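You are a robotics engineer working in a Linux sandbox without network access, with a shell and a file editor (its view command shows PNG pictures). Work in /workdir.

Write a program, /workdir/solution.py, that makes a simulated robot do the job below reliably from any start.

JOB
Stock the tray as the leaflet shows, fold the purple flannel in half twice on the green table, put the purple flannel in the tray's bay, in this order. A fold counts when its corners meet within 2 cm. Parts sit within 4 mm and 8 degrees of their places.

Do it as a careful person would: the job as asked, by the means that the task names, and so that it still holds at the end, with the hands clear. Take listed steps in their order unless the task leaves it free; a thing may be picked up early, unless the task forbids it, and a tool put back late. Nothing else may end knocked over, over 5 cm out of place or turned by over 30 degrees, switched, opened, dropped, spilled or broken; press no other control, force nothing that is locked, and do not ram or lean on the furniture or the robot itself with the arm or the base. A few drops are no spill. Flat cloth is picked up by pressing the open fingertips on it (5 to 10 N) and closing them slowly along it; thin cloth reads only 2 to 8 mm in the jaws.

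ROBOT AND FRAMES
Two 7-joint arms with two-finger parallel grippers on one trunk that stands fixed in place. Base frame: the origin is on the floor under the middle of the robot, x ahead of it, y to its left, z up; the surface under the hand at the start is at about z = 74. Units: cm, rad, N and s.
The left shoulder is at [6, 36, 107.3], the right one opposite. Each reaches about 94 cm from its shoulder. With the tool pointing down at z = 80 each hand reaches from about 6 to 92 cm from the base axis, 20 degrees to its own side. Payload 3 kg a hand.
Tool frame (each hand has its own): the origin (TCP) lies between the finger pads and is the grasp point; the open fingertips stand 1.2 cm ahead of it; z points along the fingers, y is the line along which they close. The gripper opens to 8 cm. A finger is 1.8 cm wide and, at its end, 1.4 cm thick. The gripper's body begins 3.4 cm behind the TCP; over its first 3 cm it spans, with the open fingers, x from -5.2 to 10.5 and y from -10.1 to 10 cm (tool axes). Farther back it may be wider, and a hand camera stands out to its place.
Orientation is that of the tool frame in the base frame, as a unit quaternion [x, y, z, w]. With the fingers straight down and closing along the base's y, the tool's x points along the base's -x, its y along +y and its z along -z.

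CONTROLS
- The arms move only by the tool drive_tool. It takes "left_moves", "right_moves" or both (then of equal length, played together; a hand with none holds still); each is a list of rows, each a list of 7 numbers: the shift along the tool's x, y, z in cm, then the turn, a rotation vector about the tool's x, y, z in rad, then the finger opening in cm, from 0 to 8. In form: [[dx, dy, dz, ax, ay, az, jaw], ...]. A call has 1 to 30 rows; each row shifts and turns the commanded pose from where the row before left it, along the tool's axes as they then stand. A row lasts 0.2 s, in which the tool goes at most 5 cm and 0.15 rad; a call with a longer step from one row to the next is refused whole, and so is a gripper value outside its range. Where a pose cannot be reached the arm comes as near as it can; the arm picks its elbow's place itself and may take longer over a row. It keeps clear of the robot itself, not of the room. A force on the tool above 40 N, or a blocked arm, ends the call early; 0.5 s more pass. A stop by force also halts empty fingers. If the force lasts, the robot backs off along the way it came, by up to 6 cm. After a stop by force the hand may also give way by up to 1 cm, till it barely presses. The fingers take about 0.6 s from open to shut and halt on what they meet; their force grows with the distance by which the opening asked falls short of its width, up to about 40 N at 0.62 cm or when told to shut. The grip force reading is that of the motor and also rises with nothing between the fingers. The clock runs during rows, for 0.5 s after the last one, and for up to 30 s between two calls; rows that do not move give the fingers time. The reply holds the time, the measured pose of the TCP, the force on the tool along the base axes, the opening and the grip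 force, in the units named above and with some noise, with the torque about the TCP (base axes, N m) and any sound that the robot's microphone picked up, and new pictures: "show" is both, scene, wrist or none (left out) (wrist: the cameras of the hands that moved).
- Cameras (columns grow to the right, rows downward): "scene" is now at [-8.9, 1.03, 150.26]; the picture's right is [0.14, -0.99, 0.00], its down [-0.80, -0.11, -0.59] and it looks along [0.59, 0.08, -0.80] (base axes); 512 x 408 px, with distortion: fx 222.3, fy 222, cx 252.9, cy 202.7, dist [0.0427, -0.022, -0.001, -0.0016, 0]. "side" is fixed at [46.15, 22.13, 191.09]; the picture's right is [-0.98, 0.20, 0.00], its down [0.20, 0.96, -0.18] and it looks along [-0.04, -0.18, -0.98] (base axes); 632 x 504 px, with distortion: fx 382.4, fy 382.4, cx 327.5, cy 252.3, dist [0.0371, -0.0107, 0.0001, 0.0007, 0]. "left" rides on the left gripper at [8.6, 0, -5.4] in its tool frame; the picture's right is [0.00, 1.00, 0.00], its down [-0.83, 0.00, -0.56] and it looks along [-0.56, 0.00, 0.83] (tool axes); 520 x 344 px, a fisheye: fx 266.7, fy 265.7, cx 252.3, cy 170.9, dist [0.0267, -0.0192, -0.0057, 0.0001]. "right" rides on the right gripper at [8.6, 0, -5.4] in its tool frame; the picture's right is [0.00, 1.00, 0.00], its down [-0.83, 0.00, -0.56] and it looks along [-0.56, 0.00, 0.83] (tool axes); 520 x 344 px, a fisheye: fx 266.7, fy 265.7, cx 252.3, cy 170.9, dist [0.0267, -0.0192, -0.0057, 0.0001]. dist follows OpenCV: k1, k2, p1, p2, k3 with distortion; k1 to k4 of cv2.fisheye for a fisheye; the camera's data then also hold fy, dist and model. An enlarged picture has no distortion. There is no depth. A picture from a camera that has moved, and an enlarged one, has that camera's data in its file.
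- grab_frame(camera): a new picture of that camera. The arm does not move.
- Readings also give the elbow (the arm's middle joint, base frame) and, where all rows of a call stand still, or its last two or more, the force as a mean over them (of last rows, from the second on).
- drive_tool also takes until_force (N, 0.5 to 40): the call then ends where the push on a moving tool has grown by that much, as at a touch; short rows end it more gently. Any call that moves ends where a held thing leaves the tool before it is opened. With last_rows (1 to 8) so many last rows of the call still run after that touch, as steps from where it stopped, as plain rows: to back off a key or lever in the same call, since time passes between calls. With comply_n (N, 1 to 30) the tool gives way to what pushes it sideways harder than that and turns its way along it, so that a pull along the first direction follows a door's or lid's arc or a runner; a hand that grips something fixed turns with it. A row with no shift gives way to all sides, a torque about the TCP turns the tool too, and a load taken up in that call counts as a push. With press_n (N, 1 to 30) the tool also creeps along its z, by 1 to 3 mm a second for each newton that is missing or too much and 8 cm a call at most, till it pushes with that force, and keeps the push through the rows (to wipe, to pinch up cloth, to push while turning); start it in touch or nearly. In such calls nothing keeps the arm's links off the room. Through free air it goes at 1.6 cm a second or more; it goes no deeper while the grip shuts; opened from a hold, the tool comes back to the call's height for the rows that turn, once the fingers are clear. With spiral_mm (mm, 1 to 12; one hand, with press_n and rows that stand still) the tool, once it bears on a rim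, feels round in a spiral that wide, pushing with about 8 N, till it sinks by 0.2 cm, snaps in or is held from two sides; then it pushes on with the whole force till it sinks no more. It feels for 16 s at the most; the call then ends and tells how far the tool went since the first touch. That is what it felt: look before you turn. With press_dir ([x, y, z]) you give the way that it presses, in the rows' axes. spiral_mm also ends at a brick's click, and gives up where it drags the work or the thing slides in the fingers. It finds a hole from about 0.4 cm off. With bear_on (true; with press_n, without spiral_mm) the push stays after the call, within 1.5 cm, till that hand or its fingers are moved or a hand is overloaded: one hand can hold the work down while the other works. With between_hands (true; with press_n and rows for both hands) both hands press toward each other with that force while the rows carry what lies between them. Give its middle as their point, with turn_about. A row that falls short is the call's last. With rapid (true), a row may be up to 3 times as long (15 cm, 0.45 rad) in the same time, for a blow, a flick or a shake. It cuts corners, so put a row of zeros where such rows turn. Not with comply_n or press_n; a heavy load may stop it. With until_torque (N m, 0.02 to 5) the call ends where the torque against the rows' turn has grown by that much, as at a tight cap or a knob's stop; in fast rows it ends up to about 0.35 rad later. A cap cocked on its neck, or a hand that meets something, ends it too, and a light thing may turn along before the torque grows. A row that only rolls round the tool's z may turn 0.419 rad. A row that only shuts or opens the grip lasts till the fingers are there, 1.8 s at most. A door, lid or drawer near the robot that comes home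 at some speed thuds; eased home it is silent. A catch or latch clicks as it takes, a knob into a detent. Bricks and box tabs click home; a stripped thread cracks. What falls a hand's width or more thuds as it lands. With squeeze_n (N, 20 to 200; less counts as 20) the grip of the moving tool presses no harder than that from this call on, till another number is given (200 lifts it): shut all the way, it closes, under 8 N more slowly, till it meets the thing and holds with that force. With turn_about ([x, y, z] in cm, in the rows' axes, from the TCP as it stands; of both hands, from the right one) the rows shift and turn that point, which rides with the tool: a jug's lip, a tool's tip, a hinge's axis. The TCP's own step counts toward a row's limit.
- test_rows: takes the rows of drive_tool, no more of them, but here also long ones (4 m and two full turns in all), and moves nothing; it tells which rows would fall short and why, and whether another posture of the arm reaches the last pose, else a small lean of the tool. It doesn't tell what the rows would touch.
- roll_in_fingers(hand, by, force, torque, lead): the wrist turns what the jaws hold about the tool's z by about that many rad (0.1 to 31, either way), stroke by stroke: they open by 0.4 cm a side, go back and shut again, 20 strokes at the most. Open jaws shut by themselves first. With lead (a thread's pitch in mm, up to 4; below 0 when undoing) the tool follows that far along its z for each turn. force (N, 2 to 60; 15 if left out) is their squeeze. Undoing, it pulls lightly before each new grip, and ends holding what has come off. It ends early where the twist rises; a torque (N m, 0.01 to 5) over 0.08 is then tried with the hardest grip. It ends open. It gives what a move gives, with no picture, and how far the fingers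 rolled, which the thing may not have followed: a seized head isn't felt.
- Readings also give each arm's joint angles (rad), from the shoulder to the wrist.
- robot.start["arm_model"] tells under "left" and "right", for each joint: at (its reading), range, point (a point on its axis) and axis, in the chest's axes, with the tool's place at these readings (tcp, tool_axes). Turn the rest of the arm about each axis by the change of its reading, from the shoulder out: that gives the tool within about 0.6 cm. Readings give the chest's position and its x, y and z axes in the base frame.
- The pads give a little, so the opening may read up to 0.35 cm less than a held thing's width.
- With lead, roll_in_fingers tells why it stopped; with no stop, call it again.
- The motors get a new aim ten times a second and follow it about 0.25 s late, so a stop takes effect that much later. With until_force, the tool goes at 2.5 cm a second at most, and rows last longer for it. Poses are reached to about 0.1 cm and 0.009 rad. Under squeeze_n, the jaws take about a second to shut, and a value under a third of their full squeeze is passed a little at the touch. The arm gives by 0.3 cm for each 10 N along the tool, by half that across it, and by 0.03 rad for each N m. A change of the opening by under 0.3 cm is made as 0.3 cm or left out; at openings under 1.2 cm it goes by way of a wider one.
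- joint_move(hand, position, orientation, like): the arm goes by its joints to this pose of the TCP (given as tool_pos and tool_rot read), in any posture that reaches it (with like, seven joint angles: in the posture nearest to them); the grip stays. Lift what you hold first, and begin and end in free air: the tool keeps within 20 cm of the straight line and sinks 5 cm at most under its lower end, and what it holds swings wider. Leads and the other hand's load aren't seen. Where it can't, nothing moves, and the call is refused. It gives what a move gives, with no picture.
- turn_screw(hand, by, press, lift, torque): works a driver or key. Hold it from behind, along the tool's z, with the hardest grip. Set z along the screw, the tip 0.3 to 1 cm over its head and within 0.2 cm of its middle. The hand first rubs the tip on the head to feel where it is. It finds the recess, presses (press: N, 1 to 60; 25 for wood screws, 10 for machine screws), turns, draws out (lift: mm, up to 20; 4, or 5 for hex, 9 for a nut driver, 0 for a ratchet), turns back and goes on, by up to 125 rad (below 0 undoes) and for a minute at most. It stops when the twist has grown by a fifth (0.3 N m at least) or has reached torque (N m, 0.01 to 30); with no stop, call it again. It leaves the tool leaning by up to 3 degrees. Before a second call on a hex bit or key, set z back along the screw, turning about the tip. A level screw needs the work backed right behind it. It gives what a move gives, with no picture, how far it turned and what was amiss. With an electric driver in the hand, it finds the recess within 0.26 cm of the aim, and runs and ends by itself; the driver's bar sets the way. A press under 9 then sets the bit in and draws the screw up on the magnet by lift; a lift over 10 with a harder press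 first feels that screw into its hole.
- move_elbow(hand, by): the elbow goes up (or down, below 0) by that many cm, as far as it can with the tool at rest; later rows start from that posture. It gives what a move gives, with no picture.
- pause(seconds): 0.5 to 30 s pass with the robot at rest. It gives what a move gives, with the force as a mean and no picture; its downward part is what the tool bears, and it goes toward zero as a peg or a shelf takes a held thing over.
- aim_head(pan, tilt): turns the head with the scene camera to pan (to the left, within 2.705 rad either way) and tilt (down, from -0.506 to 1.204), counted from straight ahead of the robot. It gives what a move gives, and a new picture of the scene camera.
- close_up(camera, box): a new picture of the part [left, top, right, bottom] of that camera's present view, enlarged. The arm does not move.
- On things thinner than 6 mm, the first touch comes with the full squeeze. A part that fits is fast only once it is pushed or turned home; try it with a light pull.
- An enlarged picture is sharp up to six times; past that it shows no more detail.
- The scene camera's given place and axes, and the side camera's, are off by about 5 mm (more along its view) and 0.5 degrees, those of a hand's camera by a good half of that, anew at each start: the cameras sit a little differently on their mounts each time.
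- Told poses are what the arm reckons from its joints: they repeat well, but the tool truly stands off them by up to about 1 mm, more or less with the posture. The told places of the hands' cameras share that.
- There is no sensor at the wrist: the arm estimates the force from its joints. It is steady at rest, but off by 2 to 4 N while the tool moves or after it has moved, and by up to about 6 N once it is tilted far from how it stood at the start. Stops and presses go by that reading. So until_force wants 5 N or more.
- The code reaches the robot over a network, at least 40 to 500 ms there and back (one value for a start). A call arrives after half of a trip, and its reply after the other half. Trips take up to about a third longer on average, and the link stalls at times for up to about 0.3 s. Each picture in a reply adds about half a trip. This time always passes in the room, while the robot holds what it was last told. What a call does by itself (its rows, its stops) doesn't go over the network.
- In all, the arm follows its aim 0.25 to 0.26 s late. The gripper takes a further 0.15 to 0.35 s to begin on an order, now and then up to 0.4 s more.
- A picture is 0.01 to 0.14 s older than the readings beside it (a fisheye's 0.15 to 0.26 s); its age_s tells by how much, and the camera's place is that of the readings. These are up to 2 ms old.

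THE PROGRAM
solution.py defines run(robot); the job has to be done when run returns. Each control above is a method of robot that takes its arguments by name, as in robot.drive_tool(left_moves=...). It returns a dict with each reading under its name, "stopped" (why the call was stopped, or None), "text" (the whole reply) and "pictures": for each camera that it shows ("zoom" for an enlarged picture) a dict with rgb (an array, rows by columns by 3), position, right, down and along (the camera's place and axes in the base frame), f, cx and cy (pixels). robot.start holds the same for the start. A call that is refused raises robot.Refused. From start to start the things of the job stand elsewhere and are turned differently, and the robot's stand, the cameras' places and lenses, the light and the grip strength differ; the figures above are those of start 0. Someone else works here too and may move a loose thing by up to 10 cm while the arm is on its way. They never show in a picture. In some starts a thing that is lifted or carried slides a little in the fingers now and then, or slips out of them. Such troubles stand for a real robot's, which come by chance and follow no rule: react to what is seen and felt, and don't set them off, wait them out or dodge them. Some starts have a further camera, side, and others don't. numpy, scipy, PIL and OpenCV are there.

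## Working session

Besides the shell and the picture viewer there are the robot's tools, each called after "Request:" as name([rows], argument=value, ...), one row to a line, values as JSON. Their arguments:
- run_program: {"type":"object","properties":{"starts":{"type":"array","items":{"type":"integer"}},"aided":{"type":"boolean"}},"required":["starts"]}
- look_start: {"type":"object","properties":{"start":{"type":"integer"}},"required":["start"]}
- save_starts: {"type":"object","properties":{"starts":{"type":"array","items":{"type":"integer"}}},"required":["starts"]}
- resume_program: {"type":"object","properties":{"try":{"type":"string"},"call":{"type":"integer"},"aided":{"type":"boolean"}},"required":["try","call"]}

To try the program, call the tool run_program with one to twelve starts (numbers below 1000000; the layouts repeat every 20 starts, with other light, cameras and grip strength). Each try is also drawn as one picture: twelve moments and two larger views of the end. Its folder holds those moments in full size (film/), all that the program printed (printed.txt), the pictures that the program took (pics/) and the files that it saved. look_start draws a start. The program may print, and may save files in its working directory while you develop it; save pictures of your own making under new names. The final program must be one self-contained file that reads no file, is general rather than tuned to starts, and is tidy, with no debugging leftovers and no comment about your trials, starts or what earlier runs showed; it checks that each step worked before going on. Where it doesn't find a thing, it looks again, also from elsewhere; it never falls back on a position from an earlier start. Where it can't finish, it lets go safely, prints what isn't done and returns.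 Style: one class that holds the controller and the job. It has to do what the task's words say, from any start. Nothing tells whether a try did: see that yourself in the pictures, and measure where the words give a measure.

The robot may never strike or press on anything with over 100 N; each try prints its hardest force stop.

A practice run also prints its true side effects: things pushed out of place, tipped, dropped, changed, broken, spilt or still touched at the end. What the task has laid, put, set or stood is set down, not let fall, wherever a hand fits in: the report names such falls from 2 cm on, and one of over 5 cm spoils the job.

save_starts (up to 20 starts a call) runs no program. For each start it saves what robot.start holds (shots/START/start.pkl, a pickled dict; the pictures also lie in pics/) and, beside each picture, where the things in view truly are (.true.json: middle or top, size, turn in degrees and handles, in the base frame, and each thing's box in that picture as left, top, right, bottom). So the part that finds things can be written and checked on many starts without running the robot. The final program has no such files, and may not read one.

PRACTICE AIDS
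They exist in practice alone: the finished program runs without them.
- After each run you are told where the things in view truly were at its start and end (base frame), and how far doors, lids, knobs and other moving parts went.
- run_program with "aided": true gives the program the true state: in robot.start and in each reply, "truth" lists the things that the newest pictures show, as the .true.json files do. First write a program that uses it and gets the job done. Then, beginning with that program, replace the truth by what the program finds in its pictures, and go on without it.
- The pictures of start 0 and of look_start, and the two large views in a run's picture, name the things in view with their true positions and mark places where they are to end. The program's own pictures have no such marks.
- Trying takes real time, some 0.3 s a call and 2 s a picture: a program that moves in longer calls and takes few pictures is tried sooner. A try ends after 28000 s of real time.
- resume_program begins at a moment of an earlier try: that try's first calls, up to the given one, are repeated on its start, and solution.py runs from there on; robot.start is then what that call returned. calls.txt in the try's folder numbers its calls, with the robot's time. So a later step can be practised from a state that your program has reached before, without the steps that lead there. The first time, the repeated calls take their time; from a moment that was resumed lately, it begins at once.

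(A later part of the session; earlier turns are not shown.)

```bash
cd /workdir && cat src/d_cloth.py
```

```text
    # ------------------------------------------------------------ handling the flannel

    def see_flannel(self, hand):
        """The flannel's whole outline, seen from above by the hand; the head looks for it when it is lost."""
        for attempt in range(6):
            if self.flannel is None:
                self.survey()
                outline = flannel_outline(self.scene)
                self.flannel = self.tray[:2, 3] + (0, -55) if outline is None else outline.middle
            view = self.look_down(hand, at(self.flannel, TABLE), 44 if self.folds else 53, above=5)
            outline = flannel_outline(view)
            cloth(self, view, 'see')  #DBG
            self.flannel = None if outline is None else outline.middle
            if outline is not None and outline.seen.mean() > 0.97 - 0.06 * attempt:
                self.raise_elbow(hand)
                return outline
        raise LookupError('the flannel was not found')

    def holds_flannel(self, *hands):
        return all(self.gap(hand) > 0.12 for hand in hands)

    def stand_by(self):
        """Brings the left hand beside the tray, out of the right one's way, its arm stretched and its elbow up."""
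        if apart(self.tool('left'), WAITING)[0] > 2:
            self.travel('left', WAITING, 8)
        self.raise_elbow('left')

    def hover_over(self, hand, tip, inward, yaw, layers):
        """Brings the open hand over the place of a pinch; returns its view and the outline in it."""
        there = self.travel(hand, raised(pinch_pose(tip, inward, yaw, layers), 9), PINCHES[layers][1])
        view = self.look(hand)
        cloth(self, view, 'hover', centre=tip); log('    joints', hand, self.reading[hand + '_joint angles'])  #DBG
        return view, flannel_outline(view, TABLE + 0.3 * layers ** 0.5) if there else None

    def aim_at_corner(self, hand, corner, yaw):
        """A pinch of the corner as the hand sees it from close by, or None if it isn't there."""
        view, outline = self.hover_over(hand, corner.tip, corner.inward, yaw, 1)
        if outline is None:
            return None
        for near in sorted(outline_corners(outline), key=lambda near: near.flaw):
            if norm(near.tip - corner.tip) < 3 and near.inward @ corner.inward > 0.8:
                return SimpleNamespace(tip=near.tip, inward=near.inward, yaw=yaw, view=view)
        offsets = outline.points - corner.tip
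        offset = offsets[(offsets @ corner.inward + 99 * (~outline.seen | (norm(offsets, axis=1) > 6))).argmin()]
        if norm(offset) < 3.5 and abs(offset @ corner.inward) < 1.5:
            return SimpleNamespace(tip=corner.tip + offset, inward=corner.inward, yaw=yaw, view=view)
        return None

    def room_to_pinch(self, X, opening):
        """Whether nothing but the flannel lies under the hand or between its fingers."""
        obstacles = self.obstacles()
        obstacles = np.vstack([at(obstacles, TABLE + 1)[obstacles[:, 2] < TABLE + 3], obstacles])
        return all(box_distance(box, obstacles).min() > 0.3 for gap in (opening, 1) for box in hand_boxes(X, gap))

    def pinch(self, aims, layers, skim=0.0):
        """Presses the fingers on the flannel's rim and shuts them slowly, the inner one staying where it is.

        With skim they stay that much higher, so as to take only the uppermost layer.
        """
        opening = PINCHES[layers][1]
        poses = {hand: raised(pinch_pose(aim.tip, aim.inward, aim.yaw, layers), skim + FLOOR * self.over_tray(aim.tip))
                 for hand, aim in aims.items()}
        if not (all(self.room_to_pinch(X, opening) for X in poses.values())
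                and self.drive({hand: [(raised(X, 2), opening)] for hand, X in poses.items()}, step=3, rest=2)):
            return False
        if any(flannel_moved(aim.view, self.look(hand), aim.tip) for hand, aim in aims.items()):
            return False
        self.drive({hand: [(X, opening)] for hand, X in poses.items()}, step=0.7)
        log('    press', *[self.reading[hand + '_ft_force'][2] for hand in aims], *['z%.2f' % (self.tool(hand)[2, 3] - TABLE) for hand in aims])  #DBG
        poses = {hand: self.tool(hand) if self.reading[hand + '_ft_force'][2] > 9.5 else X for hand, X in poses.items()}
        scoop = layers == 4 and not any(self.over_tray(aim.tip) for aim in aims.values())
        self.drive({hand: [(closing_pose(X, aims[hand].inward, layers, part, scoop), opening * (1 - part))
                           for part in np.linspace(0, 1, 11 if scoop else 9)[1:]] for hand, X in poses.items()}, rest=3)
        log('    pinch', layers, *[self.gap(hand) for hand in aims], *[self.reading[hand + '_ft_force'][2] for hand in aims], *['z%.2f' % (self.tool(hand)[2, 3] - TABLE) for hand in aims])  #DBG
        if self.holds_flannel(*aims):
            return True
        self.release({hand: aim.inward for hand, aim in aims.items()}, opening)
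        return False

    def release(self, inwards, opening, still=1.0, rise=0.0):
        """Cracks the jaws, opens them slowly with the inner finger about still so that the rim unrolls, and lifts."""
        crack = max(self.gap(hand) for hand in inwards) + 0.9
        self.drive({hand: [(self.tool(hand), crack)] * 3 for hand in inwards})
        paths = {}
        for hand, inward in inwards.items():
            steps = [(pose(at(-inward * still * (opening - crack) / 2, rise) * part) @ self.tool(hand),
                      crack + (opening - crack) * part) for part in np.minimum(np.arange(1, 9) / 6, 1)]
            paths[hand] = steps + [(raised(steps[-1][0], 9), opening)]
        self.drive(paths, step=3)

    def drag_target(self, tip, inward):
        """A free place far out from a point of the rim, to which the right hand can draw it, and its worth."""
        lane = max(self.front + 21, 55)
        places = grid(lane + span(6, 3), np.arange(self.right + 8, self.tray_side() - 9)).reshape(-1, 2)
        worth = np.minimum(norm(places - tip, axis=1), 48) * (1.2 - unit(places - tip) @ inward)
        worth -= 100 * (norm(places - SHOULDERS['right'][:2], axis=1) > 76) + 0.8 * abs(places[:, 0] - lane)
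        return places[worth.argmax()], worth.max()

    def tray_side(self):
        """The y of the tray's right side."""
        return apply(self.tray, TRAY_SKIN)[:, 1].min()

    def over_tray(self, xy):
        return bool((abs(apply(inv(self.tray), at(xy, 0))[:2]) < (11, 18)).all())

    def drag_path(self, corner, target):
        """The way of a dragged corner, which starts outward, and the turn of the flannel that trails behind it."""
        bend = np.clip(corner.tip - 9 * corner.inward, (self.front + 9, self.right + 6), (np.inf, self.tray_side() - 9))
        start, tail = corner.tip + 3 * corner.inward, corner.tip + 22 * corner.inward
        path = [(1 - t) ** 2 * start + 2 * t * (1 - t) * bend + t ** 2 * target for t in np.linspace(0, 1, 13)]
        for point in path:
            tail = point + 19 * unit(tail - point)
        return path, wrap(heading(tail - target) - heading(corner.inward))

    def drag(self, corner, target, lift=False, skim=0.0):
        """Draws a corner along the table, which rolls out what is folded under. A lift lets layers fall apart."""
        path, shoulder = self.drag_path(corner, target)[0], SHOULDERS['right'][:2]
        turn = wrap(heading(path[-2] - target) - heading(corner.inward))
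        swing = turn - heading(target - shoulder) + heading(corner.tip - shoulder)
        yaw = heading(corner.tip - shoulder) + MID_ROLL['right'] - np.clip(swing, -90, 90) / 2
        aim = self.aim_at_corner('right', corner, yaw)
        self.dragged = corner
        if aim is None or not self.pinch({'right': aim}, 1, skim):
            return
        start, turn = self.tool('right'), turn - swing + np.clip(swing, -90, 90)
        poses = [within_reach('right', at(point, TABLE + (3 if i < 12 else 2.4)),
                              yaw_and_lean(start)[0] + turn * min(i / 8, 1))
                 for i, point in enumerate([start[:2, 3]] + path[1:])]
        if lift or corner.tip[1] > self.tray_side():
            poses[:9] = map(raised, poses[:1] * 2 + poses[2:9], (8, 36, 33, 28, 23, 18, 13, 8, 4))
        log('  drag', corner.tip, 'flaw %.1f' % corner.flaw, 'to', target, 'turn %.0f' % turn, 'LIFT' * bool(lift), 'SKIM %.1f' % skim if skim else '')  #DBG
        self.move('right', poses, step=2.5)
        inward = self.tool('right')[:2, 1] * np.sign(start[:2, 1] @ aim.inward)
        self.dragged = SimpleNamespace(tip=self.tool('right')[:2, 3] - 3.5 * inward, inward=inward)
        self.flannel = self.tool('right')[:2, 3] + 15 * unit(path[-2] - target)
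        self.release({'right': inward}, 4.5)

    def can_drag(self, corner):
        X = pinch_pose(corner.tip, corner.inward, 45, 1)
        return self.strain('right', X, 4.5, self.obstacles(), 0.5) < np.inf and self.room_to_pinch(X, 4.5)

    def edge_pinches(self, edge, obstacles):
        """For each hand its end of the edge and its yaw there, or None if the two hands don't get at the ends."""
        ends = dict(zip(('right', 'left'), sorted(edge, key=lambda corner: corner.tip[1])))
        across = heading(ends['right'].tip - ends['left'].tip)
        yaws = {'left': across, 'right': across + 180}
        poses = {hand: pinch_pose(end.tip, end.inward, yaws[hand], 1) for hand, end in ends.items()}
        if side_by_side(poses) and all(end.tip[0] > self.front + 1.5 and self.strain(
                hand, poses[hand], 4.5, obstacles, 0.6) < np.inf for hand, end in ends.items()):
            return {hand: (ends[hand], yaws[hand]) for hand in ends}
        return None

    def take_edge(self, pinches, skim):
        """Pinches both ends of an edge; tells whether both hands hold."""
        aims = {}
        for hand, (corner, yaw) in pinches.items():
            aims[hand] = self.aim_at_corner(hand, corner, yaw)
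            if aims[hand] is None:
                return False
        return self.pinch(aims, 1, skim)

    def bringing_drag(self, outline, edges):
        """The corner and the target of the drag after which both hands most surely get at one of the edges."""
        obstacles, best = self.obstacles(), (0.0, None)
        targets = grid(np.arange(max(self.front + 9, 37), max(self.front + 26, 63), 2.5),
                       self.tray_side() - np.arange(8, 18, 3)).reshape(-1, 2)
        for rank, edge in enumerate(edges):
            for corner, target in itertools.product(filter(self.can_drag, edge), targets):
                turn, merit = self.drag_path(corner, target)[1], -0.5 * (corner is edge[1]) - 0.2 * rank
                for error in (-12, 0, 12):
                    X = standing(target, turn + error, 0) @ standing(-corner.tip - 2.6 * corner.inward, 0, 0)
                    moved = [SimpleNamespace(tip=X[:2, :2] @ end.tip + X[:2, 3], inward=X[:2, :2] @ end.inward)
                             for end in edge]
                    x, y, _ = apply(X, at(outline.points, 0)).T
                    merit += (x.min() > self.front - 6 and y.max() < self.tray_side() - 2
                              and self.edge_pinches(moved, obstacles) is not None)
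                merit -= (abs(turn) / 200 + 3 * (unit(target - corner.tip) @ corner.inward > 0.45)
                          + max(20 - norm(target - corner.tip), 0) / 10)
                best = max(best, (merit, (corner, target)), key=lambda option: option[0])
        log('  bring merit %.1f' % best[0])  #DBG
        return best[1]

    def spread_step(self, outline):
        """Folds the flannel if it lies flat, lays it out by an edge if it lies mostly open, and else drags it."""
        corners = outline_corners(outline)
        edges = flannel_edges(outline, corners) if outline.area > 0.45 * SIDE ** 2 else []
        flat = len(edges) == 4 and outline.area > 0.935 * SIDE ** 2
        self.idle = self.idle + 1 if outline.area < self.area + 45 else 0
        smooth, self.laid, self.area = flat or self.laid and outline.area > 0.7 * SIDE ** 2, False, outline.area
        for edge in sorted(edges, key=lambda edge: smooth and edge[0].inward[0] + edge[1].inward[0] < 0):
            pinches = self.edge_pinches(edge, self.obstacles())
            if pinches and ((self.idle + 1) % (8 if flat else 4) or self.brought):
                self.brought = False
                doubled = outline.area < 0.58 * SIDE ** 2 and len(edges) > 1
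                return self.take_edge(pinches, 0.85 * doubled) and self.lay_out(smooth)

        def promise(corner):
            again = norm(corner.tip - self.dragged.tip) < 4
            same_way = abs(corner.inward @ self.dragged.inward) * (self.idle > 0 and not flat)
            sides = sum(end is corner for edge in edges for end in edge)
            return (self.drag_target(corner.tip, corner.inward)[1] / 25 - corner.flaw - 3 * again - 4 * same_way
                    + 2.2 * sides + self.random.random() * (1 + self.idle / 2))

        self.stand_by()
        bringing = None if self.brought or self.idle % 4 == 3 else self.bringing_drag(outline, edges)
        self.brought = bringing is not None
        if self.brought:
            return self.drag(*bringing)
        lift = self.idle % 4 > (1 if outline.area < 0.55 * SIDE ** 2 else 2) and outline.area < 0.7 * SIDE ** 2
        skim = self.random.choice((0.85, 0.85 if outline.area > 0.33 * SIDE ** 2 else 1.8))
        skim *= lift and (self.idle % 4 == 2 or outline.area < 0.58 * SIDE ** 2)
        ranked = sorted(corners + outline_flanks(outline), key=promise, reverse=True)
        for corner in filter(self.can_drag, list(self.random.permutation(corners)) * bool(skim) + ranked):
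            return self.drag(corner, self.drag_target(corner.tip, corner.inward)[0], lift, skim)

    def carry_edge(self, stages, **options):
        """Moves both hands through stages (middle, yaw of the fold, span, turn of the jaws toward the diagonals)."""
        paths = {hand: [(within_reach(hand, middle + at(side * width / 2 * bearing(yaw + 90), 0),
                                      yaw - side * (90 + turn)), 0.0) for middle, yaw, width, turn in stages]
                 for hand, side in (('left', 1), ('right', -1))}
        return self.drive(paths, **options) and self.holds_flannel('left', 'right')

    def lay_out(self, fold):
        """Lifts the flannel by the two held corners, lays it flat away from the robot and, if asked, folds it back."""
        near, y = max(self.front + 5, 37), self.tray_side() - 5 - SIDE / 2
        left, right = self.tool('left')[:3, 3], self.tool('right')[:3, 3]
        middle, yaw, width = (left + right) / 2, heading(left - right) - 90, norm(left - right)
        turn = wrap(yaw - 90 - yaw_and_lean(self.tool('left'))[0])
        fold = bool(fold and turn > 0)
        top = at(np.maximum((middle[:2] + self.flannel) / 2, (near + 3, -np.inf)), TABLE + 32)
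        hang = np.array([near - 6.5, y, TABLE + 32])
        rising = [(middle + 6 * UP, yaw, width, turn)]
        rising += [(middle + 6 * UP + (top - middle - 6 * UP) * t, yaw * (1 - t / 2), SPAN, turn * (1 - t))
                   for t in (0.25, 0.5, 0.75, 1)]
        rising += [(top + (hang - top) * t, yaw * (1 - t) / 2, SPAN, 0) for t in (0.5, 1)]
        obstacles = self.obstacles()
        laying = [(np.array([near + x, y, TABLE + z]), 0, SPAN, 0)
                  for x, z in ((-6.5, 29.7), (-0.5, 27), (3.5, 24.5), (13.5, 15),
                               (19, 10), (22, 7.3), (24.5, 5), (27.5, 3.5))
                  if x < 15 or self.strain('left', within_reach('left', (near + x, y + SPAN / 2, TABLE + z), -90),
                                           0, obstacles, 1) < np.inf]
        arc = [(np.array([near + x, y, TABLE + z]), 0, SPAN, turn) for x, z, turn in
               ((24.5, 7, 0), (20, 9, 10), (15, 8.5, 30), (10, 7, 45)) if near + x < laying[-1][0][0]]
        self.flannel = np.array([near + 12, y])
        if not (self.carry_edge(rising, step=2.5, rest=8) and self.carry_edge(laying + arc * fold, step=1.8, rest=2)):
            return self.abandon('left', 'right')
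        tips = fold and self.lying_corners({'left': (near, y + SIDE / 2), 'right': (near, y - SIDE / 2)})
        if not tips:
            log('  LAY FLAT', fold)  #DBG
            self.laid = self.carry_edge(arc[::-1] * fold + [laying[-1][:3] + (-45,)], step=1.8, rest=2) and not fold
            return self.release({'left': bearing(-135), 'right': bearing(135)}, 4.5)
        self.finish_fold(tips)

    def finish_fold(self, tips):
        """Lays the two held corners on the two that lie at tips."""
        for back, height in ((2, 2.2), (0, 0)):
            across = unit(tips['left'] - tips['right'])
            along = across[::-1] * (1, -1)
            end = at((tips['left'] + tips['right']) / 2 + (2.05 + back) * along + 0.9 * across, TABLE + 2.8 + height)
            if not self.carry_edge([(end, heading(along) + 1, SPAN + 0.7, 45)], step=1.5, rest=2):
                return self.abandon('left', 'right')
            for hand, side in (('left', 1), ('right', -1)) if back else ():
                view = self.look(hand)
                tip = fit_corner(flannel_outline(view), tips[hand], (along, -side * across), (5, 5))
                log('    servo', hand, None if tip is None else tip - tips[hand]); cloth(self, view, 'servo', centre=tips[hand], marks=[] if tip is None else [tip])  #DBG
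                tips[hand] = tips[hand] if tip is None else tip
        log('    end', end, tips)  #DBG
        self.release({'left': unit(along - across), 'right': unit(along + across)}, 5)
        self.folds, self.fold_yaw, self.flannel = 1, heading(along), end[:2] + 4.5 * along
        self.o = None  #DBG

    def lying_corners(self, expected):
        """The two corners on the table, if they lie flat, a side apart and with no strip folded under."""
        tips = {}
        for hand, place in expected.items():
            view = self.look(hand)
            cloth(self, view, 'lying', centre=np.array(place))  #DBG
            outline = flannel_outline(view)
            corners = [corner for corner in (outline_corners(outline) if outline else [])
                       if corner.flaw < 2.8 and norm(corner.tip - place) < 7 and corner.inward[0] > 0.3]
            if not corners:
                return None
            tips[hand] = min(corners, key=lambda corner: corner.flaw).tip
        short = np.mean([tips[hand][0] - place[0] for hand, place in expected.items()])
        log('    short %.1f' % short)  #DBG
        if abs(norm(tips['left'] - tips['right']) - SIDE) < 1.6 and short < 1.3 + 0.3 * self.doubts:
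            return tips
        self.doubts += 1
        return None

    def abandon(self, *hands):
        """Lays what the hands still hold on the table, drawing it out as it sinks, and lets go."""
        log('  ABANDON', [self.gap(hand) for hand in hands])  #DBG
        holding = [hand for hand in hands if self.holds_flannel(hand)]
        for hand in set(hands) - set(holding):
            self.park(hand)
        if holding:
            middle = np.mean([self.tool(hand)[:3, 3] for hand in holding], axis=0)
            end = np.array([self.front + 22, self.tray_side() - (22 if len(holding) > 1 else 8), TABLE + 3])
            if holding == ['right']:
                end[1] = self.right + 20
            self.drive({hand: [(within_reach(hand, self.tool(hand)[:3, 3] + end - middle,
                                             yaw_and_lean(self.tool(hand))[0]), 0.0)] for hand in holding}, step=2)
            self.release({hand: np.zeros(2) for hand in holding}, 4.5)
        self.folds, self.flannel = 0, None

    def second_fold(self, box):
        """Takes the right end of the folded flannel by its middle and lays it on the left end."""
        along, across = box.axes
        if TRUTH: C = np.array(TRUTH['purple flannel']['own_corners']); o = np.argsort(C[:, 1]); a, b = o[2:]; c = (2 * b - a) % 4; d = (2 * a - b) % 4; self.o = np.array([a, b, c, d] if C[b, 2] - C[a, 2] + C[c, 2] - C[d, 2] > 0 else [b, a, d, c])  #DBG
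        first, last = (box.middle - box.size[0] / 2 * along + side * box.size[1] / 2 * across for side in (-1, 1))
        yaw = heading(along)
        view, outline = self.hover_over('right', first + SIDE / 4 * along, across, yaw, 2)
        first = fit_corner(outline, first, (along, across), (12, 6))
        if first is None:
            return
        aim = SimpleNamespace(tip=first + SIDE / 4 * along, inward=across, yaw=yaw, view=view)
        if not self.pinch({'right': aim}, 2):
            return
        start = self.tool('right')[:2, 3]
        end = last + (SIDE / 4 + 0.18) * along - 3.85 * across
        poses = [hand_pose(at(start + (end - start) * (1 - np.cos(np.pi * t)) / 2,
                              TABLE + 2.3 + 1.5 * t + 7 * np.sin(np.pi * t)), yaw, (7 - 26 * t) * across)
                 for t in np.linspace(0, 1, 13)[1:]]
        if self.move('right', poses[:-1], step=2, rest=2):
            view = self.look('right')
            found = fit_corner(flannel_outline(view, TABLE + 0.4), last, (along, -across), (8, 5))
            log('    servo', None if found is None else found - last); cloth(self, view, 'servo2', centre=last, marks=[] if found is None else [found])  #DBG
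            shift = np.zeros(2) if found is None else found - last
            if self.move('right', [pose(at(shift, 0)) @ poses[-1]], step=1.5, rest=2):
                self.folds, self.flannel = 2, box.middle + SIDE / 4 * across
                log('    end', self.tool('right')[:3, 3], 'first', first, 'last', last + shift)  #DBG
        self.release({'right': -across}, 6, rise=1.0)

    def wipe_to(self, box, place):
        """Presses the right hand's open fingertips on the packet and slides and turns it along the table."""
        self.stand_by()
        turn = wrap(heading(place[:, 0]) - heading(box.axes[0]))
        yaw = heading(box.middle - SHOULDERS['right'][:2]) + MID_ROLL['right'] - turn / 2
        X = hand_pose(at(box.middle, TABLE + 3.2), yaw)
        if self.travel('right', raised(X, 5), 6):
            base = self.reading['right_ft_force'][2]  #DBG
            self.move('right', [X], step=1.5, until_force=8)
            self.move('right', [self.tool('right')], rest=6, press_n=6)
            z = min(self.tool('right')[2, 3], TABLE + 3)
            log('  WIPE z%.2f' % (self.tool('right')[2, 3] - TABLE), base, self.reading['right_ft_force'], 'turn %.0f' % turn, place[:2, 3])  #DBG
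            self.move('right', [hand_pose(at(box.middle + (place[:2, 3] - box.middle) * t, z), yaw + turn * t)
                                for t in np.linspace(0, 1, 7)], step=1, rest=2)
            log('    wiped', self.reading['right_ft_force'])  #DBG
            self.fold_yaw, self.flannel = heading(place[:, 0]), place[:2, 3]
        self.move('right', [raised(self.tool('right'), 9)])

    def put_in_bay(self, box):
        """Takes the packet by the middle of its last crease, draws it over the wall and lays it in the bay."""
        along, across = box.axes
        tip = box.middle - box.size[1] / 2 * across
        self.park('right')
        self.sight_tray(self.look_down('left', self.tray[:3, 3], 32))
        view, outline = self.hover_over('left', tip, across, 0, 4)
        offset = outline and side_offset(outline, tip - 6 * along, along, across, 12, 2.2)
        log('    crease', offset)  #DBG
        if offset is None or not self.pinch(
                {'left': SimpleNamespace(tip=tip + offset * across, inward=across, view=view, yaw=0)}, 4):
            return
        start = self.tool('left')
        x, y, _ = apply(inv(self.tray), start[:3, 3])
        rise = np.clip(-13 - y, -5, 2.5)
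        poses = [within_reach('left', apply(self.tray, place), heading(self.tray[:, 0]), -lean * self.tray[:2, 1])
                 for *place, lean in ((x, y + rise / 2, 6.5, 6), (0, y + rise, 9, 0), (0, -13, 9, 0),
                                      (0, -9.4, 6.8, 0), (0, -6.5, 5, 0))]
        self.layers('shut')  #DBG
        if self.move('left', [raised(start, 1)] + poses, step=1.3, rest=2):
            self.layers('down')  #DBG
            self.fold_yaw, self.flannel = heading(-self.tray[:, 0]), apply(self.tray, at(BAY, 0))[:2]
            return self.release({'left': -self.tray[:2, 1]}, 7.8, still=0.3, rise=1.2)
        self.abandon('left')
        self.folds = 2

    def beyond_bay(self, outline):
        """How far the outline stands out over the bay's walls."""
        return abs(apply(inv(self.tray), at(outline.points, 0))[:, :2] - BAY).max() - 10.2

    def store_step(self, box):
        """Brings the packet beside the bay, with its last crease toward it, and from there into it."""
        beside = self.tray @ standing((0, -35.5), 180, 0)
        far, angle = apart(standing(box.middle, heading(box.axes[0])), beside)
        if far < 1.8 and angle < 8 or self.over_tray(box.middle + 6 * self.tray[:2, 1]):
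            self.carries += 1
            self.put_in_bay(box)
        else:
            self.wipe_to(box, beside)

    def stroke(self, place, shift):
        """Draws the left hand's shut fingertips lightly over the packet, which takes the upper layers along."""
        X = hand_pose(at(place - shift / 2, PACKET_TOP + 0.75), heading(self.tray[:, 0]) - 25)
        log('  STROKE', shift.round(1).tolist())  #DBG
        if self.travel('left', raised(X, 4), 0) and self.move('left', [X], step=1, rest=2):
            log('    press', self.reading['left_ft_force'])  #DBG
            self.move('left', [pose(at(shift, 0)) @ X], step=0.5, rest=2)
        self.move('left', [raised(self.tool('left'), 8)], step=2)

    def square_up(self, box):
        """Strokes the top layer, which the crease holds back, out over the others; tells whether the corners meet."""
        along, across = box.axes
        corner = box.middle + SIDE / 4 * (across - along)
        post = within_reach('left', at(corner + 1.4 * along, TABLE + 14.2), heading(-along))
        for strokes in range(STROKES + 1):
            self.travel('left', post, 0)
            view = self.look('left')
            short = top_layer_short(view, heading(along))
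            # The top and the bottom layer are one side long together, which tells where the hidden one ends.
            proud = 0 if strokes else 2 * box.size[1] - short - SIDE - 0.5
            self.layers('mid', view); log('    short %.2f proud %.2f' % (short, proud))  #DBG
            if not (1.6 if strokes else 1.25) < short < 5 or proud > 1 or strokes == STROKES:
                return short < 1.9 and proud < 1.45 + 0.3 * self.refolds
            self.stroke(corner + 5.5 * (along - across), max(short - 0.7, 1.15) * across)

    def fold_and_store(self):
        """Looks at the flannel and takes the next step that its state calls for, until it lies folded in the bay."""
        self.survey()
        self.spoil = SPOIL[int(self.scene.rgb.sum()) % len(SPOIL)]  #DBG
        self.calibrate_hand('right', (-3, -9, DECK), ((55, 22, 0), (20, 24, 0), (90, 32, 0), (60, 36, -12)))
        for _ in range(ROUNDS):
            hand = 'left' if self.folds == 2 and apart(self.tool('right'), PARKED['right'])[0] < 2 else 'right'
            if hand == 'right':
                self.stand_by()
            outline = self.see_flannel(hand)
            box, beyond = flannel_box(outline, self.fold_yaw), self.beyond_bay(outline)
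            log('state', self.folds, 't', self.reading['t'], 'area %.0f' % outline.area, box.size, 'fill %.2f' % box.fill, 'beyond %.1f' % beyond, apply(inv(self.tray), at(box.middle, 0))[:2], '%.0f' % heading(box.axes[0]))  #DBG
            slack = 2.7 if self.carries else 1.1
            if self.folds and (abs(box.size - (SIDE / 2 + 0.4, SIDE / self.folds + 0.9)).max() > slack
                               or 1 - box.fill > 0.065 * slack):
                self.folds, self.idle, self.carries = 0, 1, 0
            if self.folds and self.folds == self.spoil: log('SPOIL', self.folds); self.folds, self.idle, self.spoil = 0, 1, 0  #DBG
            if self.folds == 0:
                self.spread_step(outline)
            elif self.folds == 1:
                self.second_fold(box)
            elif beyond > min(0.4 + 0.5 * self.carries, 2.5):
                self.store_step(box)
            elif self.square_up(box):
                return True
            else:
                self.folds, self.idle, self.carries = 0, 1, 0
                self.refolds += 1
        return False
```

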